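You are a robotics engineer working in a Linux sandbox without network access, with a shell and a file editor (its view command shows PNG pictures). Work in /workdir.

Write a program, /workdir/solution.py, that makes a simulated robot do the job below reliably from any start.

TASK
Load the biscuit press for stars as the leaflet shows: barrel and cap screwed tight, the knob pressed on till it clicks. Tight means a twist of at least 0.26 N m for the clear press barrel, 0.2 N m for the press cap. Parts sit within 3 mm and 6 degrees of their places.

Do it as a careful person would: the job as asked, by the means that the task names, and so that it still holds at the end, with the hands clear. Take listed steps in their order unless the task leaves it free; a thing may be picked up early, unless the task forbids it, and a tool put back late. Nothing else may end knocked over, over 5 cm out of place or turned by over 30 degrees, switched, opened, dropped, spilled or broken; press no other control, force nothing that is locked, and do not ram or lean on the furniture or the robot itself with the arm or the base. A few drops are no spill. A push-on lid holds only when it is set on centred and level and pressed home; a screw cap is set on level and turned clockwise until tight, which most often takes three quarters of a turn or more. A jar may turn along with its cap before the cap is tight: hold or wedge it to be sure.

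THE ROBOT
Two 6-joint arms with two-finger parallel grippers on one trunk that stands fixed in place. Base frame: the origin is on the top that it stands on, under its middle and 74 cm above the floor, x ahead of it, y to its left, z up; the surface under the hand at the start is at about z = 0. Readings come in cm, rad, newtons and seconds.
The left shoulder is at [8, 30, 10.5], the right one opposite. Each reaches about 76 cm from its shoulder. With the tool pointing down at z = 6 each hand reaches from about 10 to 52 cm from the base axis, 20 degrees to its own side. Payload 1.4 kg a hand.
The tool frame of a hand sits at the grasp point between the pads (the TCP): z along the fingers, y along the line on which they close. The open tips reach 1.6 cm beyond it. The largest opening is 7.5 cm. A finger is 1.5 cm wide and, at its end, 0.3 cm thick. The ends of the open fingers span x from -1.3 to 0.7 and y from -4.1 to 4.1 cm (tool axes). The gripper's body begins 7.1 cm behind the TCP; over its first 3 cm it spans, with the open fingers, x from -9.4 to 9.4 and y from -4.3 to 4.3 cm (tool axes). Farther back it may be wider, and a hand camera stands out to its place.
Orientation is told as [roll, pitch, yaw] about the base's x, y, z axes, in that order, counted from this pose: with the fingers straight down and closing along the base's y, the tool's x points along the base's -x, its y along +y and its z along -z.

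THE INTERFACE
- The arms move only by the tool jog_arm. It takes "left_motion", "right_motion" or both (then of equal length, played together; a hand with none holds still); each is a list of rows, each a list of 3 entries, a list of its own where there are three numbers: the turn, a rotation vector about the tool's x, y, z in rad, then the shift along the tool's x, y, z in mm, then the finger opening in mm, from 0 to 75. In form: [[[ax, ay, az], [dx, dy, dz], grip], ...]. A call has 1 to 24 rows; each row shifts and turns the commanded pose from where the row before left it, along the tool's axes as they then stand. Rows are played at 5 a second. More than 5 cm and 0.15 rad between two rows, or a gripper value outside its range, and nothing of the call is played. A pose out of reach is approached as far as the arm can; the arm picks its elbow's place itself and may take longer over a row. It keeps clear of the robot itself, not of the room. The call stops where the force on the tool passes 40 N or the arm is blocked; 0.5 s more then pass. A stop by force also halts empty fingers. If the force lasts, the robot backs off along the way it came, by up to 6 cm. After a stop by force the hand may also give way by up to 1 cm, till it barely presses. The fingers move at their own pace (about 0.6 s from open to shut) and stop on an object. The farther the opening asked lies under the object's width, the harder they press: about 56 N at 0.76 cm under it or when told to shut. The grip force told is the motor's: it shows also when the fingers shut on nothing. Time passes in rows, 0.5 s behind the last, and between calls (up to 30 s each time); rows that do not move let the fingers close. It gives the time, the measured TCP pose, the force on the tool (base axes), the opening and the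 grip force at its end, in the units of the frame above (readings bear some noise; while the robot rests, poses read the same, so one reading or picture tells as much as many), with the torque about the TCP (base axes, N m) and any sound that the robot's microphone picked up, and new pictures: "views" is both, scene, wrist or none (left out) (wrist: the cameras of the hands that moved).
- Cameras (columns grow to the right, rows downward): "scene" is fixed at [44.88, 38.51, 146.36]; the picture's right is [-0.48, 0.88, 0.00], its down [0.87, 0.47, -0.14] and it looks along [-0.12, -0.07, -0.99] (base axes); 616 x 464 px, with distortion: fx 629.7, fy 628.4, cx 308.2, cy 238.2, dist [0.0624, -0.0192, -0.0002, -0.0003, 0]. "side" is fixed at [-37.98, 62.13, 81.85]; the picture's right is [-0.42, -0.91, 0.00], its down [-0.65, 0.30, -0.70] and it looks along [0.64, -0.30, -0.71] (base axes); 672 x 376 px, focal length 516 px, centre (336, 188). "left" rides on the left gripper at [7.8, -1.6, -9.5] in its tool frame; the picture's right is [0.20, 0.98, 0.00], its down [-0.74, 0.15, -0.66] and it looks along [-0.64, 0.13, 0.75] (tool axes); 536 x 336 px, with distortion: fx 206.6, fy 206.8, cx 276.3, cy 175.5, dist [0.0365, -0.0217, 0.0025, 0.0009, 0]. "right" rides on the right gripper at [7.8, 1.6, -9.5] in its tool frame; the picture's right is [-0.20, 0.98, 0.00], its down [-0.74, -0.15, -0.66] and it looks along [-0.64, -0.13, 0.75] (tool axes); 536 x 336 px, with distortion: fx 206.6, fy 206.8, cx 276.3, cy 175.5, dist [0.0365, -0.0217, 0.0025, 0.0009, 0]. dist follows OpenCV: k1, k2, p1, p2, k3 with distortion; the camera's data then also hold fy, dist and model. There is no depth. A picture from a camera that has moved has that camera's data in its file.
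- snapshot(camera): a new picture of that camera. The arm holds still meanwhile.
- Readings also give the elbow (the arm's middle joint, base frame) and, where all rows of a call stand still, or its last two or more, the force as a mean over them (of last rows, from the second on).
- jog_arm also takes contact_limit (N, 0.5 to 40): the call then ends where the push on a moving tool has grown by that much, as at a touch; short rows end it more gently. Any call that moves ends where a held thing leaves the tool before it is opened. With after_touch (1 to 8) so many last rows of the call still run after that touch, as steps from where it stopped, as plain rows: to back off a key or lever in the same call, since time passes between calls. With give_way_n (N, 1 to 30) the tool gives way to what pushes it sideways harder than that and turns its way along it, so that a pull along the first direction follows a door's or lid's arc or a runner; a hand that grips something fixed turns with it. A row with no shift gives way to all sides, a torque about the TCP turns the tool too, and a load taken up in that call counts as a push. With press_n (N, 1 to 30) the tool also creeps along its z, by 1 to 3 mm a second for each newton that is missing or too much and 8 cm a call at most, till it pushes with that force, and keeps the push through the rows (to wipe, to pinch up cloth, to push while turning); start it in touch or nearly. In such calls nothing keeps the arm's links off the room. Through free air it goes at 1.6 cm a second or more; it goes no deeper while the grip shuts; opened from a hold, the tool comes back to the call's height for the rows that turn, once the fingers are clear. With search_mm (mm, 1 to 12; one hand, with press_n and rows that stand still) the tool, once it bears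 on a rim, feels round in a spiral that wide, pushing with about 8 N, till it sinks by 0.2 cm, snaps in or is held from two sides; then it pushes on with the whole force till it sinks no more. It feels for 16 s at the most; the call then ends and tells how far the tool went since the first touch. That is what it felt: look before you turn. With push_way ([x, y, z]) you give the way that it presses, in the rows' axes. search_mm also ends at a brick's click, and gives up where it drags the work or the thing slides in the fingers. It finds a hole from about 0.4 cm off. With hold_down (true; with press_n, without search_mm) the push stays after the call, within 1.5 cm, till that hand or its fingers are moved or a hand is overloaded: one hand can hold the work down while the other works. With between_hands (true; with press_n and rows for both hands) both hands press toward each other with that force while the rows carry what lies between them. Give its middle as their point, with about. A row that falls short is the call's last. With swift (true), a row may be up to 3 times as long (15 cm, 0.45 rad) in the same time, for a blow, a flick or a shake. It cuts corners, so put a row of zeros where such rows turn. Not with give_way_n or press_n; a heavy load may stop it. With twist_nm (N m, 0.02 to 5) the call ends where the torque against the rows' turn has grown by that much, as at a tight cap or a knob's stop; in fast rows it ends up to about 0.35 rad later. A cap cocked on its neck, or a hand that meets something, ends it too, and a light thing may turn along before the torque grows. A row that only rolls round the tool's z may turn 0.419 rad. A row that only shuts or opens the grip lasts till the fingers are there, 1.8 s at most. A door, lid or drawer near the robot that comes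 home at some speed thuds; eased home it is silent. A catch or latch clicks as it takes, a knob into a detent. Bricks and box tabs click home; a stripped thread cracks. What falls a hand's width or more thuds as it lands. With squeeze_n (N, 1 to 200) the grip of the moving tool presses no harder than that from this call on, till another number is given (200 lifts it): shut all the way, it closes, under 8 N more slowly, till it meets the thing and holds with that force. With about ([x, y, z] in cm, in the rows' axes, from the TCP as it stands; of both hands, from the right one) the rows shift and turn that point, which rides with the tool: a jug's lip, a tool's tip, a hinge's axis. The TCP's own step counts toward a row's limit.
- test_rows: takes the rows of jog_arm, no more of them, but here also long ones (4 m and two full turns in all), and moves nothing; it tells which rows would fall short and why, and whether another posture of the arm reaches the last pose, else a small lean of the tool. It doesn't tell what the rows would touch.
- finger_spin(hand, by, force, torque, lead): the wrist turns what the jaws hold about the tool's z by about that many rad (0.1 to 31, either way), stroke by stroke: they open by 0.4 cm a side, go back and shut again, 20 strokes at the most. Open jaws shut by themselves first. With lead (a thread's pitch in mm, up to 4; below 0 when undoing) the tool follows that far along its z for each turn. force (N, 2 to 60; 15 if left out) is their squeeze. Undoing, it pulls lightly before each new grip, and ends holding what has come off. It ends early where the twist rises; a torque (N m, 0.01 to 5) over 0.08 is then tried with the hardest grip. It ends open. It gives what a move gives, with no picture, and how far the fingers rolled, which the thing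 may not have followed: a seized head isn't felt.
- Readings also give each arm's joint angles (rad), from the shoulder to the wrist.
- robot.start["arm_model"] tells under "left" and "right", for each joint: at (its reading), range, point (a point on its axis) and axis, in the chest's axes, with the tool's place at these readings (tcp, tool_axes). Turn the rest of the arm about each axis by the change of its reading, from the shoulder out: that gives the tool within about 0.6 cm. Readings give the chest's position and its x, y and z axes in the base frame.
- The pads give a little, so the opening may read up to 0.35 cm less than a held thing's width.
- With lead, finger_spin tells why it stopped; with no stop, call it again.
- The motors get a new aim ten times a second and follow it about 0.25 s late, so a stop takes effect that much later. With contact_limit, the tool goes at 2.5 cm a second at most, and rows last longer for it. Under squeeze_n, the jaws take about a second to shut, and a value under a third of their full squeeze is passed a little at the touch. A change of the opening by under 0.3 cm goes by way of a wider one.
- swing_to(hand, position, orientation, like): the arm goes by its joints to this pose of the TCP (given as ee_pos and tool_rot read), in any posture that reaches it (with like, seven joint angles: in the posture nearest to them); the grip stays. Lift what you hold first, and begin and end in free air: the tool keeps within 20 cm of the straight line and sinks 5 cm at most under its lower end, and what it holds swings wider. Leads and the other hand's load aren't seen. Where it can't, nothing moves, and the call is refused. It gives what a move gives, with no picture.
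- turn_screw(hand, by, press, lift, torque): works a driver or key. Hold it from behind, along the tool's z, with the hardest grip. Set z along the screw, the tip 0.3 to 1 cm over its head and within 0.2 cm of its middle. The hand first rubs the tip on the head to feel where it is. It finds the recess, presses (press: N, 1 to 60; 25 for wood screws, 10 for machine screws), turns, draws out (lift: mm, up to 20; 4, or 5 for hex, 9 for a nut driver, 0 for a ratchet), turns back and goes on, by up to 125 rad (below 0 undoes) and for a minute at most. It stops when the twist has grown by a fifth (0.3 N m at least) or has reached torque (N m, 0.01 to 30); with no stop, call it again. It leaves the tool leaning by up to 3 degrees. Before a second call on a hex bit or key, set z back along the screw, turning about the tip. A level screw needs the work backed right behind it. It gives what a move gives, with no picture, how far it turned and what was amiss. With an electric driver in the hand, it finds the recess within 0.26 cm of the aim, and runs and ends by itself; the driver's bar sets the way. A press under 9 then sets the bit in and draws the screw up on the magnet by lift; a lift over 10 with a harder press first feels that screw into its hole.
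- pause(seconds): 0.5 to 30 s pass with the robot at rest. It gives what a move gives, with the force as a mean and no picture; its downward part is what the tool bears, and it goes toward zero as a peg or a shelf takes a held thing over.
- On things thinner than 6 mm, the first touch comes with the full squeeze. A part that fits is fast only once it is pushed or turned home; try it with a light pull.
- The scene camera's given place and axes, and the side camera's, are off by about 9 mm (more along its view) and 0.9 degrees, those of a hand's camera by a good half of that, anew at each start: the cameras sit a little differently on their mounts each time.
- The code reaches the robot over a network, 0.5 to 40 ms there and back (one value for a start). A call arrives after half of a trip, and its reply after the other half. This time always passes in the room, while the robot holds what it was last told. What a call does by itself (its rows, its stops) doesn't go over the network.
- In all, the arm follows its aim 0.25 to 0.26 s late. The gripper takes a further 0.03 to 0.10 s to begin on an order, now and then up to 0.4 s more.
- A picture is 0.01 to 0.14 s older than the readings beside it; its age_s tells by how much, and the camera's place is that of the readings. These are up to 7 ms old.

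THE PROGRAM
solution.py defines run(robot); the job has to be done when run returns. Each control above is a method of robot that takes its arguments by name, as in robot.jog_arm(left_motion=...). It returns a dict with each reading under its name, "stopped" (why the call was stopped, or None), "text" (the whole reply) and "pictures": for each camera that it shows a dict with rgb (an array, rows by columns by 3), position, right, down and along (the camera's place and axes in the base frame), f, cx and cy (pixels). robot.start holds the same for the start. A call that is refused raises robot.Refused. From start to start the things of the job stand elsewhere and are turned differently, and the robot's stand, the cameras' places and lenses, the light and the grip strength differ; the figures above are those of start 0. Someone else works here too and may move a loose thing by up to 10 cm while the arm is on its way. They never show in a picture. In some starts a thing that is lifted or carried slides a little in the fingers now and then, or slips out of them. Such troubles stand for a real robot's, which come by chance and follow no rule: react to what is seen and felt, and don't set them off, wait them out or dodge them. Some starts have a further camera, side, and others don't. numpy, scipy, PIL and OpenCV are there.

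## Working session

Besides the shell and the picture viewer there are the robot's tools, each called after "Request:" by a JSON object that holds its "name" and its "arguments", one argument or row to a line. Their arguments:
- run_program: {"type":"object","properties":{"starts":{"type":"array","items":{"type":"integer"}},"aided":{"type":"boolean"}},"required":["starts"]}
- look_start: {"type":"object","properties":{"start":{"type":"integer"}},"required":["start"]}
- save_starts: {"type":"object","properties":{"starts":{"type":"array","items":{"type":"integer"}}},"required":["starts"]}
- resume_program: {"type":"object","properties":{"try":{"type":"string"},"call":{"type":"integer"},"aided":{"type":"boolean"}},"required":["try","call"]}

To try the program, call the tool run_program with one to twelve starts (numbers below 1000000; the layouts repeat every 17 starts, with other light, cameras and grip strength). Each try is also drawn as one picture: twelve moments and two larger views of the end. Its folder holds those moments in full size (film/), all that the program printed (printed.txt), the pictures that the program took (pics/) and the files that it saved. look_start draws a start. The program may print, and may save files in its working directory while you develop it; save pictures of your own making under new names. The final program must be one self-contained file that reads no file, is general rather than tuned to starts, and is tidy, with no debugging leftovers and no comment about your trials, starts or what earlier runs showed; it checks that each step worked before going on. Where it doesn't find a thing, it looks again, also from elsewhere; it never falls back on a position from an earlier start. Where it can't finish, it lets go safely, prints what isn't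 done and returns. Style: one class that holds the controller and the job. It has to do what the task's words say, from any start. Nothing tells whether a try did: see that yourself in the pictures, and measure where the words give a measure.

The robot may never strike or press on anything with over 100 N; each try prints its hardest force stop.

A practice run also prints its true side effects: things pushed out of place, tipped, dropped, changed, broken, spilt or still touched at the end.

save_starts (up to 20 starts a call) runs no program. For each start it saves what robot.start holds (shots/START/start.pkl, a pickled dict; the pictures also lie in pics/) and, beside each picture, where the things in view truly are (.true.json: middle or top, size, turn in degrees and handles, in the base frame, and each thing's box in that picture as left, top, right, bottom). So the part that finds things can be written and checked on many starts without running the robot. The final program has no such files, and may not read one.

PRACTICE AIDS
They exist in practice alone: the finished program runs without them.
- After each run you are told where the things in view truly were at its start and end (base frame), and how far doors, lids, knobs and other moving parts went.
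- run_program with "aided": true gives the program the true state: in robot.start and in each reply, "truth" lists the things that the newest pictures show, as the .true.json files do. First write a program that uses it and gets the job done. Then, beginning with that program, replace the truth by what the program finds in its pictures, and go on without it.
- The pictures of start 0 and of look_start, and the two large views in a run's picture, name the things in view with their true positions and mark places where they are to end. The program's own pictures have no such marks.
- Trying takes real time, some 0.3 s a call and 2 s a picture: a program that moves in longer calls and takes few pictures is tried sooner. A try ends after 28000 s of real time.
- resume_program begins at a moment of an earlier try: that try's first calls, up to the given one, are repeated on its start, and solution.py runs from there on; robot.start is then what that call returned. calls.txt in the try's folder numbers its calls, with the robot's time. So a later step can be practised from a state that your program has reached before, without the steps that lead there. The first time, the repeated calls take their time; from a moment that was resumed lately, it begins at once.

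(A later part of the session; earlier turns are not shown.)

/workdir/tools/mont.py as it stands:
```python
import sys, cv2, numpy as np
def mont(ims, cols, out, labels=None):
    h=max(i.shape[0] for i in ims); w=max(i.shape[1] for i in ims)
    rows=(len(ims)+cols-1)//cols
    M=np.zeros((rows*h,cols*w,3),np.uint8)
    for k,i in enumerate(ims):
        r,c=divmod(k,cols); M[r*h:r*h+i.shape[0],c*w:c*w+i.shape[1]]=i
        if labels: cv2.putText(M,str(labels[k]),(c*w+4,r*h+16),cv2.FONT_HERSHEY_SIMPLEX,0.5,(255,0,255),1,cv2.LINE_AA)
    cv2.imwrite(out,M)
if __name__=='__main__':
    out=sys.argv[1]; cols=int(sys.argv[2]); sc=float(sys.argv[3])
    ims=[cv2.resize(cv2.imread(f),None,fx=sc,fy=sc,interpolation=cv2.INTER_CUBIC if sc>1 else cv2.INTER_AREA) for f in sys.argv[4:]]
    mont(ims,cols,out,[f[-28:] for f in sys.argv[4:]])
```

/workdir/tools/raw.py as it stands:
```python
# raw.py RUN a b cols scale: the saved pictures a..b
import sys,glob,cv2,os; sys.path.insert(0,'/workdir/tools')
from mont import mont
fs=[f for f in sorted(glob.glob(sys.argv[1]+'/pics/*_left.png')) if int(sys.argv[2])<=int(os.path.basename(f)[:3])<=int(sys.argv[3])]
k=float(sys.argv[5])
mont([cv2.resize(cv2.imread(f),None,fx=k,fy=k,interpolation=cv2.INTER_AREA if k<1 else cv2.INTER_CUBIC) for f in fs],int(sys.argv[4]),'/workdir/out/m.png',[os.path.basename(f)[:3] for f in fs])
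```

View /workdir/out/m.png

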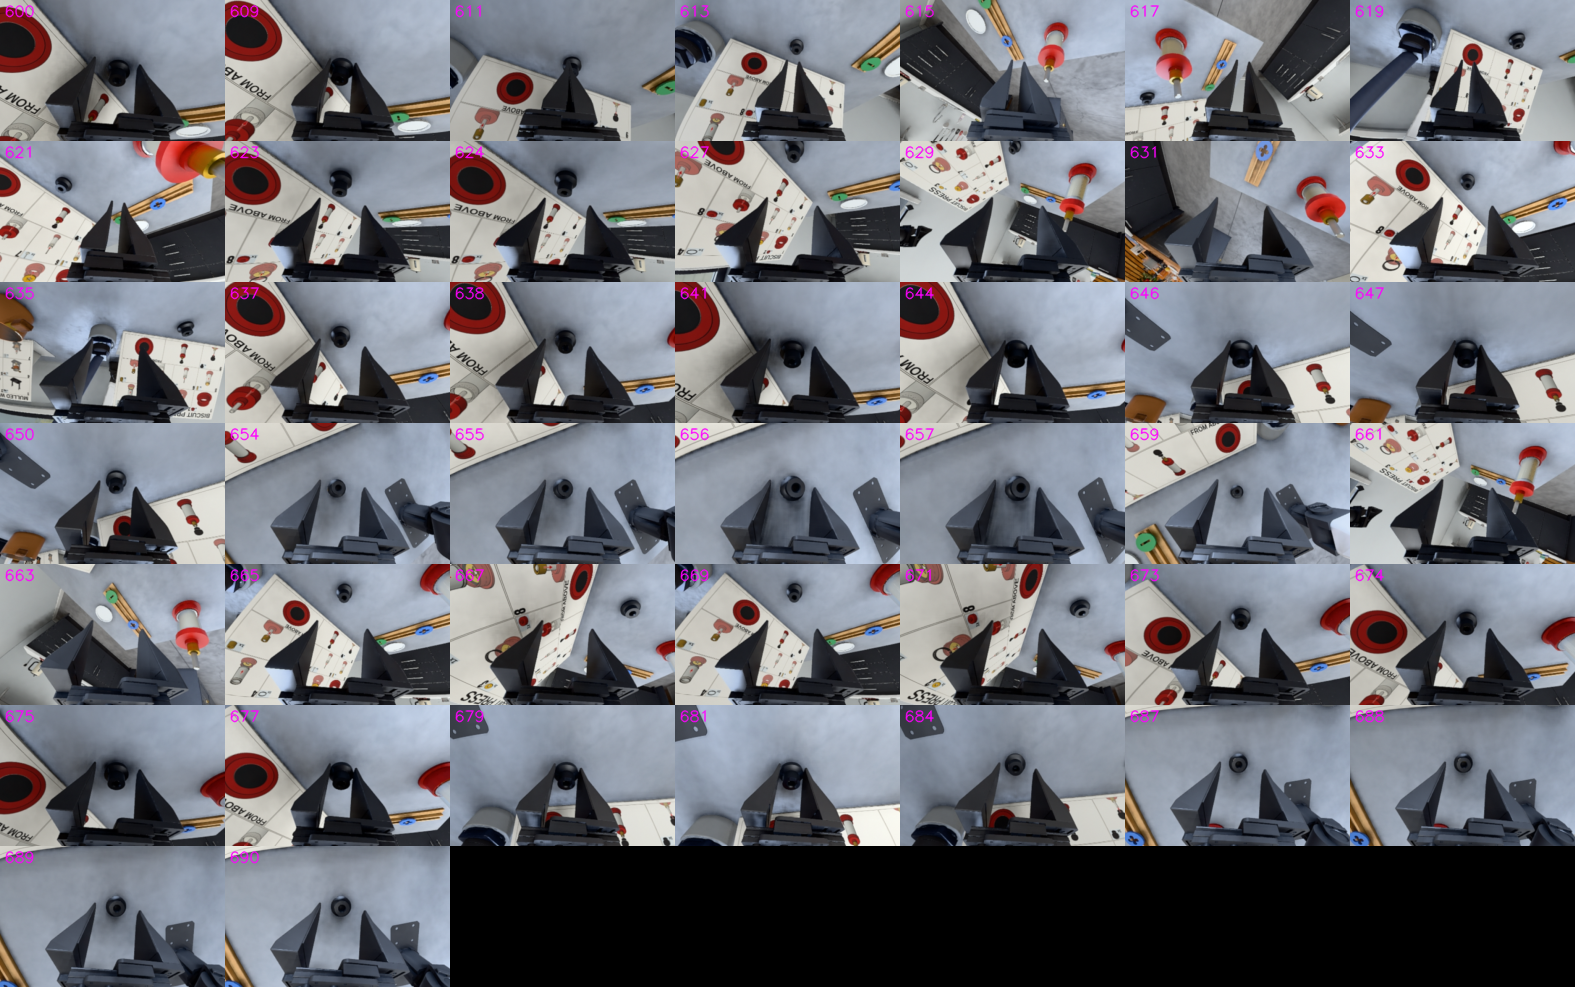

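```bash
cd /workdir && cat src/a_head.py
```

```text
"""Load the biscuit press for stars: foot, star disc, ring, barrel, dough, plunger, cap, sleeve and knob.

The left arm does the work; the right one holds the foot while a thread is tightened. Every part is a body of
revolution. Its outline is matched in the hand camera's pictures, and a Kalman filter estimates from those
matches both where the parts are and how the arm's readings differ from its true pose.

Lengths are in cm, angles in rad, poses are 4 x 4 matrices in the base frame. A step that does not work raises
RuntimeError and is tried again; a part that has been looked for everywhere raises LookupError.
"""
from types import SimpleNamespace as Record

import cv2
import numpy as np
from scipy.spatial.transform import Rotation

DEG = np.pi / 180
X, Y, Z = np.eye(3)
DOWN = np.diag([-1.0, 1.0, -1.0])           # tool axes with the fingers straight down
JOINTS = [0, 1, 3, 4, 5, 6]                 # the third of the seven listed joints is fixed
FRICTION = np.array([5, 7.5, 8, 5, 5, 5]) * 1e-3    # how far each joint trails its command
STIFFNESS = np.array([80, 80, 80, 10, 10, 10]) * 100     # N cm for each rad that a joint is held off its aim
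STRAIGHTEST = 0.5                           # the least bend of the elbow that the arm can be relied on to hold
ELBOW_DROP = (0.4, 0.7, 1.1, 1.6), (6.2, 3.7, 2.2, 0)   # at these bends its housing hangs so far below the model's
LASH = np.array([1.6, 0, 0, 0, 1.4, 0]) * 1e-3      # and how far its link trails the joint

# Half sections (radius, height), outer side going up. A third entry marks a rounded corner.
DISC = [[(0, 0), (2.44, 0), (2.44, 0.38, 1), (0, 0.38)]]
GLASS = [(2.3, 0.84), (2.5, 0.84), (2.5, 9.53), (2.3, 9.53)]
PARTS = {
    'foot': ('red', [[(2.65, 0), (3.69, 0), (3.69, 0.47), (2.99, 0.47), (2.99, 3.2), (2.65, 3.2), (2.65, 1.6),
                      (1.87, 1.6), (1.87, 1.3), (2.65, 1.3)]]),
    'star disc': ('yellow', DISC),
    'ring': ('black', [[(2.14, 0, 1), (2.49, 0, 1), (2.49, 0.32, 1), (2.14, 0.32, 1)]]),
    'barrel': ('clear', [[(2.18, 0), (2.51, 0), (2.51, 0.84), (2.18, 0.84)], GLASS,
                         [(2.31, 9.53), (2.55, 9.53), (2.55, 11), (2.31, 11)]]),
    'dough': ('yellow', [[(0, 0), (1.82, 0, 1), (2.05, 0.3, 1), (2.05, 8.7, 1), (1.82, 9, 1), (0, 9)]]),
    'plunger': ('white', [[(0, 0), (2.13, 0), (2.13, 1.1), (0.49, 1.1, 1), (0.49, 9.78, 1), (0.4, 9.87), (0, 9.87)]]),
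    'cap': ('red', [[(0.58, 0), (2.99, 0), (2.99, 1.7), (1.2, 1.7), (1.2, 2.75), (0.58, 2.75)]]),
    'sleeve': ('yellow', [[(0.6, 0), (1, 0), (1, 2.17), (0.6, 2.17)]]),
    'knob': ('black', [[(0, 0), (1.26, 0), (1.26, 1.98, 1), (1.97, 1.98, 1), (1.97, 2.82, 1), (1.8, 3.07, 1),
                        (1.1, 3.3, 1), (0, 3.4)]]),
    'ribbon disc': ('green', DISC),
    'clover disc': ('blue', DISC),
}

# One finger, with y counted from its inner face: the edges that the camera sees, and its bulk.
FINGER_EDGES = [((0.68, 2.2, -4.76), (0.68, 0.76, -1.33), 16), ((0.67, 0.71, -1.13), (0.66, 0.28, 1.33), 10),
                ((0.65, 0.25, 1.49), (0.53, 0.04, 1.57), 3), ((-1.44, 0.02, 0.47), (-3.8, 0.16, -2.13), 12)]
FINGER_BULK = [(0.7, 0, 1.6), (0.7, 0.3, 1.6), (-0.9, 0, 1.4), (0.7, 2.4, -5.2), (0.7, 2.6, -7.4), (0.7, 0, -7.4),
               (-4.8, 0, -3), (-6, 2.4, -5.2)]

# The filter's state: errors of the arm and of the camera's mount, then six numbers for each part.
OFFSET, PLAY, SAG, STAND, WRIST, MOUNT = (slice(a, b) for a, b in
                                          ((0, 6), (6, 12), (12, 18), (18, 24), (24, 30), (30, 36)))
ARM_SPREAD = np.r_[np.array([0.8, 1, 1, 3, 2, 2]) * DEG, [0.1 * DEG] * 6, 0, [0.4 * DEG] * 3, 0, 0,
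                   2, 2, 1, 0.5 * DEG, 1 * DEG, 0, [0.2] * 3, [0.5 * DEG] * 3, [0.55] * 3, [0.5 * DEG] * 3]
SEEN, SURE = 0.25, 0.42                     # the evidence that bears out an expected part, and a new find
FAR = 60                                    # the farthest that a part is looked for from
CELL = 12                                   # places of the table's grid, each way, that share one outline
TABLE = np.stack(np.mgrid[:20 * CELL, :12 * CELL, :1], -1)[:, :, 0] * 0.4 - [18, 12, 0]
REST = 1.8                                  # the height of the rest that the discs lie on

# Spheres (x, y, z, radius) that cover a finger, and the rest of the hand with its camera.
FINGER_SPHERES = np.array([(x, size, z, size) for z, far, size in
                           ((1.4, -0.9, 0.18), (0.5, -1.5, 0.24), (-0.8, -2.6, 0.35), (-2.3, -4, 0.6), (-4, -5.5, 1),
                            (-5.8, -7, 1.3)) for x in np.linspace(0.7 - size, far + size, 3)])
HAND_SPHERES = np.array([(x, y, -8.6, 1.6) for x in (-0.6, -3.1, -5.6, -8) for y in (-4.6, -2.3, 0, 2.3, 4.6)] +
                        [(-4.4, 0, -12, 3.6), (-4.4, 0, -16.5, 4), (8.2, -0.8, -10, 3), (5, -0.8, -12.5, 1.3),
                         (2, -0.8, -14, 1.3)])
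# The hand as the robot itself takes it when it keeps clear of its own arm: wide open.
OPEN_HAND = np.vstack([(FINGER_SPHERES + [0, 3.75, 0, 0]) * [1, side, 1, 1] for side in (1, -1)] +
                      [HAND_SPHERES[:20], (8.5, -2, -14.7, 1.9)])

# How each part is gripped: the height of the pads on it, its width there, the squeeze and the tool's best tilts.
PAD = np.array([-0.2, 0, 0.6])
TIPS = np.array([[-0.9, 0, 1.6], [0.7, 0, 1.6]])
GRIPS = {'foot': (2.4, 5.95, 60, (10, 20, 30)), 'star disc': (0.85, 4.85, 25, (0, 8, 16)),
         'ring': (0.85, 4.9, 25, (0, 8, 16)), 'barrel': (9.9, 5.1, 60, (16, 20, 24)),
         'dough': (8.3, 3.68, 15, (22, 26, 30, 34, 38)), 'plunger': (6.8, 0.95, 45, (22, 26, 30)),
         'cap': (1.5, 5.95, 60, (18, 21, 24, 27)), 'sleeve': (1.55, 1.95, 60, (21, 24, 27, 30)),
         'knob': (2.6, 3.9, 60, (22, 26, 30))}
# Where each part belongs: the height of its lower end over the foot's.
SEATS = {'star disc': 1.6, 'ring': 2.0, 'barrel': 2.4, 'dough': 2.0, 'plunger': 11.0, 'cap': 12.2, 'sleeve': 15.0,
         'knob': 19.3}
TURNS, PITCH = 3, 0.2                       # of both threads
TIGHT = 0.55                                # N m: what either thread needs, and as much again for friction
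# Where the left hand holds the press for the right one, and the right arm's way up between wall and leaflet.
MEETING = (32, 17.3, 20.2, -22 * DEG, -24 * DEG, 0)
RISING = np.array([(-0.11, 0.45, 1.28, 1.43, 1.57, 0), (-0.13, -0.25, 1.35, 1.35, 1.57, 0)])
WAITING = np.array([0, -0.2, 1.55, 0.2, 1.55, -0.45])
# Ways across the table: direct, or at some shares of the way with the arm raised or folded.
RAISED, FOLDED = (0.2, 1.2, 0.8, 1.57), (-0.7, 1.6, 1.3, 1.57)
DETOURS = [((), RAISED), ((0.5,), RAISED), ((0.1,), RAISED), ((0.9,), RAISED), ((0.1, 0.9), FOLDED), ((0, 1), FOLDED)]
PARKED = np.array([0.9, *FOLDED, 0])
HEADINGS = np.arange(-180, 180, 6) * DEG
# Where the hand looks from: distance and bearing from the arm's base, outward tilt and roll.
SURVEY = [(44, -10, 14, -30), (36, -30, 7, -60), (44, -20, 14, 30), (44, -8, 14, 45), (36, 0, 7, 90), (28, 10, 7, 90),
          (30, 5, 7, 0), (16, 30, 7, 0), (16, 5, 7, 40), (24, -20, 7, -20), (16, -25, 7, -30), (22, -45, 7, 10),
          (16, -50, 7, 60), (16, -70, 7, 30), (16, -72, 7, 90)]
STANDING = np.array([1, 1, 0.02, 0, 0, 0])  # the ways in which a standing part can be off
SLIDING = np.array([0.35, 0.02, 0.35, DEG, 7 * DEG, DEG])       # and one that slides between the pads


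def norm(v):
    return np.linalg.norm(v, axis=-1)


def unit(v):
    return v / (norm(v)[..., None] + 1e-12)


def turn(vector):
    """Rotation matrices of rotation vectors."""
    vector = np.asarray(vector, float)
    k = np.cross(np.eye(3), vector[..., None, :])
    angle = norm(vector)[..., None, None] / np.pi
    return np.eye(3) + np.sinc(angle) * k + np.sinc(angle / 2) ** 2 / 2 * k @ k


def pose(position=(0, 0, 0), axes=np.eye(3)):
    out = np.zeros(np.broadcast_shapes(np.shape(position)[:-1], np.shape(axes)[:-2]) + (4, 4))
    out[..., :3, :3], out[..., :3, 3], out[..., 3, 3] = axes, position, 1
    return out


def nudge(six):
    """The pose of a shift and a rotation vector."""
    return pose(six[..., :3], turn(six[..., 3:]))


def change(a, b):
    """The shift and rotation vector from pose a to pose b, in their common frame."""
    r = b[..., :3, :3] @ np.swapaxes(a[..., :3, :3], -1, -2)
    spin = Rotation.from_matrix(r.reshape(-1, 3, 3)).as_rotvec().reshape(r.shape[:-1])
    return np.concatenate([b[..., :3, 3] - a[..., :3, 3], spin], -1)


def apply(frame, points):
    """Points (n x 3) of a frame, or of each of a stack of frames, in the frame's parent."""
    return points @ np.swapaxes(frame[..., :3, :3], -1, -2) + frame[..., None, :3, 3]


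def revolve(radius, height, angle):
    return np.stack(np.broadcast_arrays(radius * np.cos(angle), radius * np.sin(angle), height), -1)


def sample(image, pixels):
    """Values of an image at rows of sub-pixel places."""
    flat = pixels.reshape(-1, pixels.shape[-2], 2).astype(np.float32)
    blocks = [cv2.remap(image, flat[i:i + 30000], None, cv2.INTER_LINEAR, borderMode=cv2.BORDER_REPLICATE)
              for i in range(0, len(flat), 30000)]
    return np.concatenate(blocks).reshape(*pixels.shape[:-1], -1)


inverse = np.linalg.inv


class BiscuitPress:
    """The controller of one arm, and the job. The left arm's controller commands the right one's as `other`."""

    def __init__(self, robot, side='left'):
        self.robot, self.side = robot, side
        start = robot.start
        model, chest = start['arm_model'][side], np.array(start['chest position'])
        self.home = np.array(model['at'])[JOINTS]
        self.limits = np.array(model['range'])[JOINTS]
        self.limits[2, 0] = STRAIGHTEST
        self.pivots = np.array(model['point'])[JOINTS] + chest
        self.axes = unit(np.array(model['axis'])[JOINTS])
        self.home_tool = pose(model['tcp'] + chest, Rotation.from_matrix(np.transpose(model['tool_axes'])).as_matrix())
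        self.base = self.pivots[0] * [1, 1, 0]

        self.parts = {name: self.make_part(name) for name in PARTS}
        spread = np.r_[ARM_SPREAD, np.zeros(6 * len(PARTS))]
        self.state, self.covariance = np.zeros(len(spread)), np.diag(spread ** 2)
        self.joints = np.array(start[side + '_joint angles'])[JOINTS]
        self.lash = np.zeros(6)
        self.read(start)
        self.aim, self.bias, self.opening, self.push = self.joints, np.zeros(6), 7.5, 0
        # At the start the fingertips are where they are read, give or take little.
        tools = self.tool(self.joints, 1e-5 * np.eye(len(spread) + 1, len(spread), -1))
        rates = (tools[1:, :3, 3] - tools[0, :3, 3]) / 1e-5
        self.covariance = self.fuse(rates @ rates.T / 0.2 ** 2, self.state, self.state)[1]

        lens = start['pictures'][side]
        self.focal, self.centre = np.array([lens['f'], lens.get('fy', lens['f'])]), np.array([lens['cx'], lens['cy']])
        self.distortion = lens.get('dist', [0] * 5)
        axes = Rotation.from_matrix(np.transpose([lens['right'], lens['down'], lens['along']])).as_matrix()
        self.mount = inverse(self.reading(self.joints)) @ pose(lens['position'], axes)
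        self.view = self.held = self.busy = None
        self.leaflet = self.rest = None
        self.surveying, self.retreat, self.clicked = True, [], False
        self.other = type(self)(robot, 'right') if side == 'left' else None

    # ------------------------------------------------------------------ the arm's geometry

    def links(self, joints):
        """How far each link has moved from its place in the arm model."""
        spin = turn(self.axes * (joints - self.home)[..., None])
        steps = pose(self.pivots - (spin @ self.pivots[..., None])[..., 0], spin)
        for j in range(1, 6):
            steps[..., j, :, :] = steps[..., j - 1, :, :] @ steps[..., j, :, :]
        return steps

    def reading(self, joints):
        """The tool's pose as the robot reads it at these joint angles."""
        return self.links(joints)[..., 5, :, :] @ self.home_tool

    def skeleton(self, joints):
        """A point on each joint's axis, and the axes."""
        links = self.links(joints)
        return apply(links, self.pivots[:, None])[..., 0, :], (links[..., :3, :3] @ self.axes[..., None])[..., 0]

    def tool(self, joints=None, state=None):
        """The tool's true pose at these joint readings."""
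        joints = self.joints if joints is None else joints
        state = self.state if state is None else state
        points, axes = self.skeleton(joints)
        weight = apply(self.reading(joints), np.array([[-4.4, 0, -12]]))
        load = (np.cross(weight - points, -Z) * axes).sum(-1) / 20 - [0, 1.3, 1, 0, 0, 0]
        bent = joints + state[..., OFFSET] + state[..., PLAY] + state[..., SAG] * load
        stand = pose(self.base) @ nudge(state[..., STAND]) @ pose(-self.base)
        return stand @ self.reading(bent) @ nudge(state[..., WRIST])

    def camera(self, joints, state=None):
        state = self.state if state is None else state
        return self.tool(joints, state) @ self.mount @ nudge(state[..., MOUNT])

    def solve(self, goal, guess=None):
        """Joint readings that put the tool truly at the goals, and how far they stay from the joints' ends."""
        if guess is None:
            wrist = apply(goal, np.array([[-4.4, 0, -16.0]]))[..., 0, :] - self.base
            guess = np.zeros(goal.shape[:-2] + (6,)) + [0, 0.1, 1.5, 1.2, np.pi / 2, 0]
            guess[..., 0] = -np.arctan2(wrist[..., 1], wrist[..., 0])
            guess[..., 5] = (change(self.reading(guess), goal)[..., 3:] * self.axes[5]).sum(-1)
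        joints, scale = np.zeros(goal.shape[:-2] + (6,)) + guess, np.array([0.05, 0.05, 0.05, 1, 1, 1])
        for _ in range(20):
            tool, (points, axes) = self.tool(joints), self.skeleton(joints)
            miss = change(tool, goal) * scale
            if np.abs(miss).max() < 1e-4:
                break
            rates = np.concatenate([np.cross(axes, tool[..., None, :3, 3] - points), axes], -1) * scale
            damped = rates @ np.swapaxes(rates, -1, -2) + 1e-4 * np.eye(6)
            step = np.linalg.solve(damped, rates @ miss[..., None])[..., 0]
            joints = joints + step / np.maximum(1, np.abs(step).max(-1, keepdims=True) / 0.5)
        joints = (joints + np.pi) % (2 * np.pi) - np.pi
        room = np.minimum(joints - self.limits[:, 0], self.limits[:, 1] - joints).min(-1)
        return joints, np.where(np.abs(miss).max(-1) < 2e-3, room, -1.0)
```

```bash
cd /workdir && cat src/b_vision.py
```

```text
    # ------------------------------------------------------------------ the parts

    @staticmethod
    def make_part(*names):
        """Sample a part's section, with any others in their seats on it: rims, sides, skin and where it is solid."""
        colour, pitch = PARTS[names[0]][0], 0.22 if len(names) == 1 else 0.5
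        pieces = [(section, np.array([corner[:2] for corner in section]) + [0, SEATS[name] if k else 0.0], name)
                  for k, name in enumerate(names) for section in PARTS[name][1]]
        radius, height = np.vstack([piece[1] for piece in pieces]).max(0)
        solid, opaque = np.zeros((2, int(height * 50) + 10, int(radius * 50) + 10), np.uint8)
        rims, sides, skin, drums = [], [], [], []
        for section, corners, name in pieces:
            along = np.roll(corners, -1, 0) - corners
            normals = unit(along)[:, ::-1] * [1, -1]
            filled = np.where(corners[:, :1] == 0, corners - [0.1, 0], corners)
            for image in [solid] if section is GLASS else [solid, opaque]:
                cv2.fillPoly(image, [np.int32(np.round((filled * 50 + 4) * 16))], 1, shift=4)
            for i, corner in enumerate(corners):
                count = int(max(4.4, corner[0] * 6.16) / pitch) if corner[0] and section is not GLASS else 0
                rims += [(*corner, (k + 0.5) * 2 * np.pi / count, *normals[i - 1], *normals[i], len(section[i]) == 2)
                         for k in range(count)]
                if along[i, 1] > 0 and corner[0] > 0:
                    drums.append((max(corner[0], corner[0] + along[i, 0]), corner[1], corner[1] + along[i, 1]))
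                count = int(norm(along[i]) / pitch + (len(names) > 1) / 2)
                for k in range(count):
                    r, z = corner + along[i] * (k + 0.5) / count
                    if r and (normals[i, 0] > 0.5 or section is not GLASS):
                        sides.append((r, z, *normals[i]))
                        skin += [(r, z, (len(skin) + j) * 2.4, *normals[i])
                                 for j in range(int(r * 6) * (PARTS[name][0] == colour))]
        skin = np.array(skin)[np.linspace(0, len(skin) - 1, 120).astype(int)]
        solid, opaque = (cv2.erode(image, np.ones((3, 3))) > 0 for image in (solid, opaque))
        first = len(ARM_SPREAD) + 6 * list(PARTS).index(names[0])
        return Record(name=names[0], names=names, colour=colour, radius=radius, height=height, rims=np.array(rims).T,
                      sides=np.array(sides).T, skin=skin.T, solid=solid, opaque=opaque, drums=drums,
                      slot=slice(first, first + 6), rest=None, parent=None, turns=0, tried=[], mishaps=0,
                      lost=False, done=False)

    def known(self):
        return [part for part in self.parts.values() if part.rest is not None and not part.lost]

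    def members(self, part):
        """A part and all that is mounted on it, from the bottom up."""
        return [part] + [other for other in self.known() if other.parent == part.name]

    def whole(self, part):
        """The same as one body, for seeing it from afar."""
        return self.make_part(*[member.name for member in self.members(part)])

    def where(self, part, joints=None, state=None):
        """A part's pose: z along its axis, the origin in the middle of its lower end."""
        state = self.state if state is None else state
        return self.frame_of(part.parent, joints, state) @ nudge(state[..., part.slot]) @ part.rest

    def middle(self, part):
        return apply(self.where(part), Z[None] * part.height / 2)[0]

    def top(self, part):
        return apply(self.where(part), Z[None] * part.height)[0]

    def frame_of(self, parent, joints=None, state=None):
        if parent == 'hand':
            return self.tool(joints, state)
        return self.where(self.parts[parent], joints, state) if parent else np.eye(4)

    def assume(self, part, local, spread, parent=None, pivot=None):
        """Take a part to be at a pose in its parent's frame, give or take a shift and a turn about the pivot."""
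        pivot = local[:3, 3] if pivot is None else np.array(pivot, float)
        part.parent, part.rest = parent, pose(-pivot) @ local
        self.state[part.slot] = [*pivot, 0, 0, 0]
        self.covariance[part.slot] = self.covariance[:, part.slot] = 0
        self.doubt(part, spread)

    def doubt(self, part, spread):
        self.covariance[part.slot, part.slot] += np.diag(np.square(spread))

    @staticmethod
    def blocks(part, points, eye, through_glass=False):
        """Whether the part lies between each point and the eye, in its frame."""
        ways, middle, size = unit(eye - points), Z * part.height / 2, np.hypot(part.radius, part.height / 2)
        nearest = ((middle - points) * ways).sum(1)
        close = (norm(points + nearest[:, None] * ways - middle) < size) & (nearest > -size)
        steps = np.maximum(nearest[close, None] - size, 0.07) + np.arange(0, 2 * size, 0.1)
        trail = points[close, None] + steps[..., None] * ways[close, None]
        cells = np.int32(np.stack([trail[..., 2], np.hypot(trail[..., 0], trail[..., 1])], -1) * 50 + 4.5)
        cells = np.clip(cells, 0, np.array(part.solid.shape) - 1)
        close[close] = (part.opaque if through_glass else part.solid)[cells[..., 0], cells[..., 1]].any(1)
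        return close

    def outline(self, part, eye):
        """Points on the part's edges, their directions, and points on its skin, as seen from the eye."""
        out, bearing = np.hypot(eye[0], eye[1]), np.arctan2(eye[1], eye[0])

        def faces(r, z, angle, nr, nz):
            return nr * (out * np.cos(angle) - r) + nz * (eye[2] - z) > 0

        r, z, angle = part.rims[:3]
        before, after = faces(r, z, angle, *part.rims[3:5]), faces(r, z, angle, *part.rims[5:7])
        shown = (before != after) | (before & (part.rims[7] > 0))
        points = [revolve(r, z, bearing + angle)[shown]]
        along = [revolve(1, 0, bearing + angle + np.pi / 2)[shown]]
        r, z, nr, nz = part.sides
        cosine = (nr * r + nz * (z - eye[2])) / (nr * out + 1e-9)
        shown = np.abs(cosine) < 1
        for side in (1, -1):
            angle = bearing + side * np.arccos(cosine[shown])
            points.append(revolve(r[shown], z[shown], angle))
            along.append(revolve(-nz[shown], nr[shown], angle))
        r, z, angle = part.skin[:3]
        skin = revolve(r, z, bearing + angle)[faces(*part.skin)]
        points, along = np.vstack(points), np.vstack(along)
        shown = ~self.blocks(part, points, eye, through_glass=True)
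        return points[shown], along[shown], skin[~self.blocks(part, skin, eye)]

    # ------------------------------------------------------------------ pictures

    def project(self, points):
        """Pixels of points in the camera's frame."""
        flat = points[..., :2] / np.maximum(points[..., 2:], 0.1)
        r2 = np.minimum(flat[..., :1] ** 2 + flat[..., 1:] ** 2, 3)
        k1, k2, p1, p2, k3 = self.distortion
        gain = 1 + r2 * (k1 + r2 * (k2 + r2 * k3)) + 2 * np.clip(flat @ [p2, p1], -1, 1)[..., None]
        return (flat * gain + r2 * [p2, p1]) * self.focal + self.centre

    def develop(self, picture):
        """Prepare a picture of the hand camera: its colours, and the direction of its edges, sharp and blurred."""
        image = cv2.GaussianBlur(picture['rgb'].astype(np.float32), (0, 0), 0.7)
        dx, dy = (cv2.Sobel(image, -1, k, 1 - k, scale=0.125) for k in (1, 0))
        xx, xy, yy = (dx * dx).sum(2), (dx * dy).sum(2), (dy * dy).sum(2)
        grain = np.dstack([xx - yy, 2 * xy]) / (xx + yy + 40)[..., None]
        crest = (xx + yy) / (cv2.dilate(xx + yy, np.ones((3, 3))) + 1e-3)
        view = Record(joints=self.joints, width=self.width, image=image, soft=cv2.GaussianBlur(grain, (0, 0), 2) * 1.5,
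                      grain=grain * np.minimum(1.25 * crest, 1)[..., None])
        self.mask_hand(view)
        return view

    def mask_hand(self, view):
        """Mark the pixels that the hand leaves free."""
        free = np.zeros(view.image.shape[:2], np.uint8)
        free[2:, 2:-2] = 1
        seen = inverse(self.mount @ nudge(self.state[MOUNT]))
        for side in (1, -1):
            corners = self.project(apply(seen, (np.array(FINGER_BULK) + Y * view.width / 2) * [1, side, 1]))
            cv2.fillConvexPoly(free, cv2.convexHull(np.int32(np.round(corners))), 0)
        free[int(self.project(apply(seen, np.array([[0.7, 0, -5.6]])))[0, 1]):] = 0
        view.free = cv2.erode(free, np.ones((5, 5))) > 0

    @staticmethod
    def unmasked(view, pixels):
        cells = np.int32(np.clip(pixels + 0.5, 0, np.array(view.free.shape[::-1]) - 1))
        return view.free[cells[..., 1], cells[..., 0]]

    def sight(self, part, seen, view, others=()):
        """What a view should show of a part whose pose in the camera's frame is `seen`, in that frame."""
        points, along, skin = self.outline(part, inverse(seen)[:3, 3])
        stride = max(1, int(norm(seen[:3, 3]) / 18), len(points) // 200)
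        points, along, skin = apply(seen, points[::stride]), along[::stride] @ seen[:3, :3].T, apply(seen, skin)
        both = np.vstack([points, skin])
        shown = self.unmasked(view, self.project(both))
        in_glass = part.name == 'dough' and part.parent == 'foot' and not self.parts['dough'].done
        for other, placed in others:
            if shown.any():
                back = inverse(placed)
                shown[shown] = ~self.blocks(other, apply(back, both[shown]), back[:3, 3], in_glass)
        shown, skin = shown[:len(points)], skin[shown[len(points):]]
        mirroring = part.name == 'sleeve' and part.parent == 'foot'      # brass on the red cap
        faint = in_glass or 'barrel' in part.names or part.name == 'plunger' and part.parent is not None
        return Record(points=points[shown], normals=self.normals(points[shown], along[shown]), skin=skin,
                      share=shown.mean() if shown.sum() >= 8 else 0, middle=apply(seen, Z[None] * part.height / 2)[0],
                      colour='orange' if mirroring else part.colour, gain=1.25 if faint else 1)

    def normals(self, points, along):
        return unit(self.project(points + 0.01 * along) - self.project(points))[:, ::-1] * [1, -1]

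    def finger_sight(self, view, seen):
        """The same for the fingers, given the tool's pose in the camera's frame."""
        points = np.vstack([np.linspace(a, b, count) for a, b, count in FINGER_EDGES]) + Y * view.width / 2
        along = np.vstack([[np.subtract(b, a)] * count for a, b, count in FINGER_EDGES])
        points = apply(seen, np.vstack([points, points * [1, -1, 1]]))
        along = np.vstack([along, along * [1, -1, 1]]) @ seen[:3, :3].T
        return Record(points=points, normals=self.normals(points, along), skin=points[:0], share=1,
                      middle=seen[:3, 3], gain=1)

    @staticmethod
    def coloured(values, colour):
        """How well pixel values fit a colour, from 0 to 1."""
        r, g, b = np.moveaxis(values + 8, -1, 0)
        margin = {'red': lambda: (r - np.maximum(g, b)) / r - 0.15,
                  'yellow': lambda: np.minimum((g - b) / r - 0.06, np.minimum(g / r - 0.55, 1.08 - g / r)),
                  'orange': lambda: np.minimum((g - b) / r - 0.09, 1.08 - g / r),
                  'green': lambda: np.minimum((g - r) / g - 0.12, (g - b) / g - 0.03),
                  'blue': lambda: np.minimum((b - r) / b - 0.18, (b - g) / b - 0.05),
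                  'black': lambda: (150 - values.max(-1)) / 400,
                  'white': lambda: np.minimum(np.minimum(r, b) / 255 - 0.35, 0.3 - np.abs(r - b) / r),
                  'clear': lambda: np.minimum(g / 255 - 0.15, 0.4 - np.abs(r - b) / r)}[colour]()
        return np.clip(margin / 0.08, 0, 1)

    def evidence(self, view, sight, moves, soft=False):
        """How well a view bears out a sight, from 0 to 1, for each of some small moves about its middle."""
        def pixels(points, most):
            points = points[::1 + len(points) // most]
            return self.project(points + moves[:, None, :3] + np.cross(moves[:, None, 3:], points - sight.middle))

        nx, ny = sight.normals[::1 + len(sight.points) // 70].T
        grain = sample(view.soft if soft else view.grain, pixels(sight.points, 70))
        score = np.maximum((grain[..., 0] * (nx * nx - ny * ny) + grain[..., 1] * 2 * nx * ny).mean(1), 0)
        if len(sight.skin) > 3:
            score = score * self.coloured(sample(view.image, pixels(sight.skin, 24)), sight.colour).mean(1)
        return score * sight.gain

    def lock_on(self, view, sight, covariance):
        """The likeliest move of a sight within its uncertainty, and the evidence for it."""
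        values, vectors = np.linalg.eigh(covariance + np.diag([0.04] * 3 + [0] * 3) ** 2)
        root = vectors * np.sqrt(np.maximum(values, 0))
        moves = root.T[:, None]
        shift = self.project(sight.points + moves[..., :3] + np.cross(moves[..., 3:], sight.points - sight.middle))
        blur = np.sqrt((norm(shift - self.project(sight.points)) ** 2).mean(1)) + 1e-6
        random, best, reach = np.random.default_rng(0), np.zeros((1, 6)), 1.5 * blur.max()
        while True:
            count = int(np.clip(30 * reach ** 2, 60, 2000))
            tries = best[np.arange(count) % len(best)] + random.normal(size=(count, 6)) * np.minimum(1.5, reach / blur)
            tries = np.vstack([best, tries])
            score = self.evidence(view, sight, tries @ root.T, soft=reach > 2.5)
            order = np.argsort(0.006 * (tries ** 2).sum(1) - score)
            if reach < 0.7:
                return root @ tries[order[0]], score[order[0]]
            best, reach = tries[order[:5]], min(reach / 2, 3)

    @staticmethod
    def find_edges(view, pixels, normals, reach):
        """Along each normal: how far off the likeliest edge is, and its contrast (above 0 if it brightens)."""
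        steps = np.arange(-reach - 0.75, reach + 0.8, 0.25)
        lines = pixels[:, None] + steps[:, None] * normals[:, None]
        profile = sum(sample(view.image, lines + k * normals[:, None, ::-1] * [1, -1]) for k in (-1, 0, 1)) / 3
        slope = profile[:, 4:] - profile[:, :-4]
        contrast, steps = norm(slope), steps[2:-2]
        peaks = (contrast[:, 1:-1] >= contrast[:, :-2]) & (contrast[:, 1:-1] > contrast[:, 2:])
        merit = peaks * np.sqrt(contrast[:, 1:-1]) * np.exp(-(steps[1:-1] / reach) ** 2)
        row, at = np.arange(len(pixels)), merit.argmax(1) + 1
        a, b, c = contrast[row, at - 1], contrast[row, at], contrast[row, at + 1]
        offset = steps[at] + 0.125 * (a - c) / np.minimum(a - 2 * b + c, -1e-3)
        found = merit.max(1) > 0
        return offset * found, b * np.sign(slope[row, at].sum(1)) * found

    # ------------------------------------------------------------------ the filter

    def predict(self, view, state, part):
        """The sight of a part, or else of the fingers, and how it moves with the state."""
        states = state + 1e-5 * np.eye(len(state) + 1, len(state), -1)
        back = inverse(self.camera(view.joints, states))
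        if part:
            seen = back @ self.where(part, view.joints, states)
            others = [(other, back[0] @ self.where(other, view.joints, state)) for other in self.known()
                      if other.name not in part.names]
            squeezed = view.width / (2 * part.radius) if part is self.held and part.name == 'dough' else 1
            sight = self.sight(part, seen[0] * [1, squeezed, 1, 1], view, others)
        else:
            seen = back @ self.tool(view.joints, states)
            sight = self.finger_sight(view, seen[0])
        seen = seen @ pose(apply(inverse(seen[0]), sight.middle[None])[0])
        sight.rates = change(seen[0], seen[1:]).T / 1e-5
        return sight

    def measure(self, view, sight, reach, move):
        """The information matrix and vector that the edges near a moved sight give about a change of the state."""
        arms = sight.points - sight.middle
        points = sight.points + move[:3] + np.cross(move[3:], arms)
        pixels = self.project(points)
        offset, contrast = self.find_edges(view, pixels, sight.normals, reach)
        pull = np.stack([((self.project(points + 1e-3 * axis) - pixels) * sight.normals).sum(1)
                         for axis in (X, Y, Z)], 1) / 1e-3
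        rows = np.c_[pull, np.cross(arms, pull), np.sign(contrast)]     # the last column: bright sides bloom
        weight = contrast ** 2 / (contrast ** 2 + 150) / (1 + (offset / (0.4 * reach)) ** 2) / 0.7 ** 2
        weight *= min(1, 120 / (weight.sum() + 1e-9))
        h, g = rows.T @ (rows * weight[:, None]), rows.T @ (weight * (offset + rows[:, :6] @ move))
        bloom = h[:6, 6] / (h[6, 6] + 1 / 0.25 ** 2)
        h, g = h[:6, :6] - np.outer(bloom, h[6, :6]), g[:6] - bloom * g[6]
        return sight.rates.T @ h @ sight.rates, sight.rates.T @ g

    def fuse(self, matrix, vector, around):
        """The state and covariance after a measurement that was taken around another state."""
        covariance = np.linalg.solve(np.eye(len(around)) + self.covariance @ matrix, self.covariance)
        covariance = (covariance + covariance.T) / 2
        return self.state + covariance @ (vector + matrix @ (around - self.state)), covariance

    def drift(self, moved):
        """The play in the joints changes as they move."""
        keep = np.ones(len(self.state))
        keep[PLAY] = np.exp(-np.abs(moved) / 0.03 - norm(moved) / 0.5)
        self.state[PLAY] -= self.lash
        self.state, self.covariance = self.state * keep, self.covariance * np.outer(keep, keep)
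        self.covariance[PLAY, PLAY] += np.diag((1 - keep[PLAY] ** 2) * ARM_SPREAD[PLAY] ** 2)
        self.lash = np.clip(self.lash - moved, -LASH, LASH)
        self.state[PLAY] += self.lash

    def root(self, part):
        """The part that a part moves with."""
        return self.parts.get(part.parent, part)

    def jump(self, part):
        """How far a part may slide in the fingers, or be pushed on the table, between two pictures."""
        return SLIDING if part.parent == 'hand' else 0.5 * STANDING + [0, 0, 0, 0, 0, 0.1 * (part.rest[2, 2] < 0.9)]

    def notice(self, view, part):
        """The evidence for a part in view. Its place is doubted if it is near and fits much better a little way off."""
        sight = self.predict(view, self.state, part)
        if sight.share < 0.2:
            return None
        usual = sight.rates @ self.covariance @ sight.rates.T
        here = self.lock_on(view, sight, usual)[1]
        if not part or sight.share < 0.3 or norm(sight.middle) > 24 or (part.height < 1 and part.parent == 'foot'):
            return here
        part = self.root(part)
        rates = sight.rates[:, part.slot] * self.jump(part)
        there = self.lock_on(view, sight, usual + rates @ rates.T)[1]
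        if there < max(SURE, here + 0.2):
            return here
        self.doubt(part, self.jump(part))
        self.note(f'JUMP {part.name} {here:.2f} {there:.2f}')
        return there

    def match(self, view, part):
        """Update the filter by a part, or the fingers, if a view bears it out. Returns the evidence."""
        state, covariance, sight = self.state, self.covariance, self.predict(view, self.state, part)
        move, score = self.lock_on(view, sight, sight.rates @ covariance @ sight.rates.T) if sight.share else (None, 0)
        for reach in (2.5, 2, 1.5):
            if score > SEEN and sight.share:
                state, covariance = self.fuse(*self.measure(view, sight, reach, move), state)
                sight, move = self.predict(view, state, part), np.zeros(6)
        self.state, self.covariance = state, covariance
        return score

    def track(self, view, names):
        """Match all that is in a view. The plainest come first, as each match narrows the search for the next."""
        scores = {name: score for name in names if (score := self.notice(view, self.parts.get(name))) is not None}
        names = sorted(scores, key=scores.get, reverse=True)
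        view.shown = {name: self.match(view, self.parts.get(name)) for name in names}
        self.mask_hand(view)

    # ------------------------------------------------------------------ searching the pictures

    @staticmethod
    def lying(part):
        """A part's pose on its side: its top towards x, its middle over the origin."""
        tilts, (r, z) = np.arange(55, 125, 0.25) * DEG, part.rims[:2, :, None]
        heights = (r * np.sin(tilts) - (z - part.height / 2) * np.cos(tilts)).max(0)
        return pose(Z * heights.min(), turn(Y * tilts[heights.argmin()])) @ pose(-Z * part.height / 2)

    @staticmethod
    def worth(sight):
        """How much a sight counts: less where it is far off or partly hidden."""
        return min(1, sight.share + 0.2) * min(1, (30 / norm(sight.middle)) ** 0.5)

    def scan(self, part, attitude, views, area):
        """For each place of the table's grid: how much the views suggest that the part is there in an attitude."""
        offsets = (TABLE[:CELL, :CELL] - TABLE[:CELL, :CELL].mean((0, 1))).reshape(-1, 3)
        cells = np.argwhere(area.reshape(len(area) // CELL, CELL, -1, CELL).any((1, 3))) * CELL
        placed = pose(TABLE[cells[:, 0], cells[:, 1]] - offsets[0]) @ attitude
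        total = np.zeros(area.shape)
        for view in views:
            back = inverse(self.camera(view.joints))
            moves = np.c_[offsets @ back[:3, :3].T, 0 * offsets]
            middles = apply(back @ placed, Z[None] * part.height / 2) + moves[:, :3]
            shown = self.unmasked(view, self.project(middles)) & (middles[..., 2] > 4) & (norm(middles) < FAR)
            scores, worths = np.zeros((2, *area.shape), np.float32)
            for k in np.flatnonzero(shown.any(1)):
                sight, (i, j) = self.sight(part, back @ placed[k], view), cells[k]
                if sight.share > 0.3:
                    scores[i:i + CELL, j:j + CELL].flat = self.evidence(view, sight, moves, soft=True)
                    worths[i:i + CELL, j:j + CELL].flat = self.worth(sight) * shown[k]
            total += worths * (0.7 * cv2.dilate(scores, np.ones((3, 3))) + 0.3 * scores - 0.22)
        return total * area

    def suppose(self, part, local, spread, views, parent=None):
        """How well the views bear out that a part is near a pose, and what would follow from it."""
        before = self.state, self.covariance, part.rest, part.parent
        self.state, self.covariance = self.state.copy(), self.covariance.copy()
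        self.assume(part, local, spread, parent, apply(local, Z[None] * part.height / 2)[0])
        sights = [(self.predict(view, self.state, part), view) for view in views]
        sights = [(self.worth(sight) ** 3, view) for sight, view in sights
                  if sight.share > 0.3 and norm(sight.middle) < FAR]
        total = np.array([0, 0.1])
        for worth, view in sorted(sights, key=lambda pair: -pair[0])[:5]:
            self.drift(np.full(6, 0.5))
            score = self.match(view, part)
            self.doubt(part, np.multiply(spread, 0.5 * (score < SURE)))
            total += worth * np.array([score, 1])
        self.drift(np.full(6, 0.5))
        find = Record(score=total[0] / total[1], place=self.middle(part), upright=local[2, 2] > 0.9,
                      belief=(self.state, self.covariance, part.rest, parent))
        self.state, self.covariance, part.rest, part.parent = before
        return find

    def candidates(self, part, attitudes, views, area):
        """The likeliest finds of a part in some attitudes. What lies on its side is tried both ways round."""
        maps, finds = np.array([self.scan(part, attitude, views, area) for attitude in attitudes]), []
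        least = 0.02
        for _ in range(6):
            if maps.max() > least:
                k, i, j = np.unravel_index(maps.argmax(), maps.shape)
                for attitude in attitudes[k % 12::12]:
                    spread = [0.8, 0.8, 0.02, 0, 0, 0.12 * (attitude[2, 2] < 0.9)]
                    finds.append(self.suppose(part, pose(TABLE[i, j]) @ attitude, spread, views))
                least = max(least, 0.4 * maps.max() * (finds[-1].score > SEEN))
                maps[:, norm(TABLE - TABLE[i, j]) < 2] = 0
        return finds

    def search(self, part, views, around=(0, 0, 0), within=99, upright=False):
        """The best find of a part in the views: upright, in its seat or else lying."""
        near = (np.abs(norm(TABLE - self.base) - 39) < 31) & (norm(TABLE - np.multiply(around, [1, 1, 0])) < within)
        for other in self.known():
            if other is not part and other.parent is None:
                near &= self.to_part(other, TABLE + 0.2 * Z + self.where(other)[2, 3] * Z) > 0.7 * part.radius
        table = near & (self.to_room(TABLE + 0.5 * Z) > 0)
        body, finds = self.whole(part), [Record(score=0, upright=True)]
        if part.height < 1:
            finds += self.candidates(body, [pose(Z * REST)], views, table if self.rest is None else near & ~table)
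        if part.height > 1 or self.rest is not None:
            finds += self.candidates(body, [pose()], views, table)
        if part.name in SEATS and (part is self.busy or part.parent == 'foot'):
            spread = [0.15, 0.15, 0.4, 0.2, 0.2, 0] if part.height < 1 else [0.1, 0.1, 0.4, 0.02, 0.02, 0]
            finds.append(self.suppose(body, pose(Z * (SEATS[part.name] + 0.3)), spread, views, 'foot'))
        if part.height > 1 and not upright and max(find.score for find in finds) < SURE:
            spins = pose(axes=turn(np.arange(0, 360, 15)[:, None] * DEG * Z))
            finds += self.candidates(body, spins @ self.lying(body), views, table)
        return max(finds, key=lambda find: find.score)

    def find_leaflet(self, views):
        """Fit the leaflet's lower edge and sides. It leans back on the right of the parts, facing them."""
        edges = np.linspace([(-21, 0, 0), (-21, 0, 0), (21, 0, 0)], [(21, 0, 0), (-21, 0, 24), (21, 0, 24)], 14, axis=1)
        random, spread = np.random.default_rng(0), np.array([20, 10, 20 * DEG])
        tries = [38, -2, 0] + random.uniform(-1, 1, (12000, 3)) * spread
        for size in (0.06, 0.04, 0.02, 0.01, 0.005):
            frames = pose(tries * [1, 1, 0], turn(tries[:, 2:] * Z) @ turn(X * 35.5 * DEG))
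            scores = np.zeros(len(tries))
            for view in views:
                seen = inverse(self.camera(view.joints)) @ frames
                points = apply(seen, edges.reshape(-1, 3)).reshape(-1, *edges.shape)
                pixels = self.project(points)
                dx, dy = np.moveaxis(unit(np.gradient(pixels, axis=2)), -1, 0)
                grain = sample(view.soft, pixels)
                shown = self.unmasked(view, pixels) & (points[..., 2] > 5)
                scores += (shown * (grain[..., 0] * (dy * dy - dx * dx) - grain[..., 1] * 2 * dx * dy)).sum((1, 2))
            best = tries[np.argsort(-scores)[:int(800 * size)]]
            tries = np.vstack([best, best[np.arange(1000) % len(best)] + random.normal(size=(1000, 3)) * size * spread])
        self.leaflet = frames[scores.argmax()]

    def find_rest(self):
        """The rest lies under the row of discs."""
        row = np.array([self.middle(part) * [1, 1, 0] for part in self.known() if part.height < 1])
        along = np.linalg.svd(row - row.mean(0))[2][0]
        self.rest = pose(row.mean(0), turn(Z * np.arctan2(along[1], along[0])))
```

```bash
cd /workdir && python3 tools/raw.py runs/043_start306 560 600 6 0.45
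```

```text
(no output)
```

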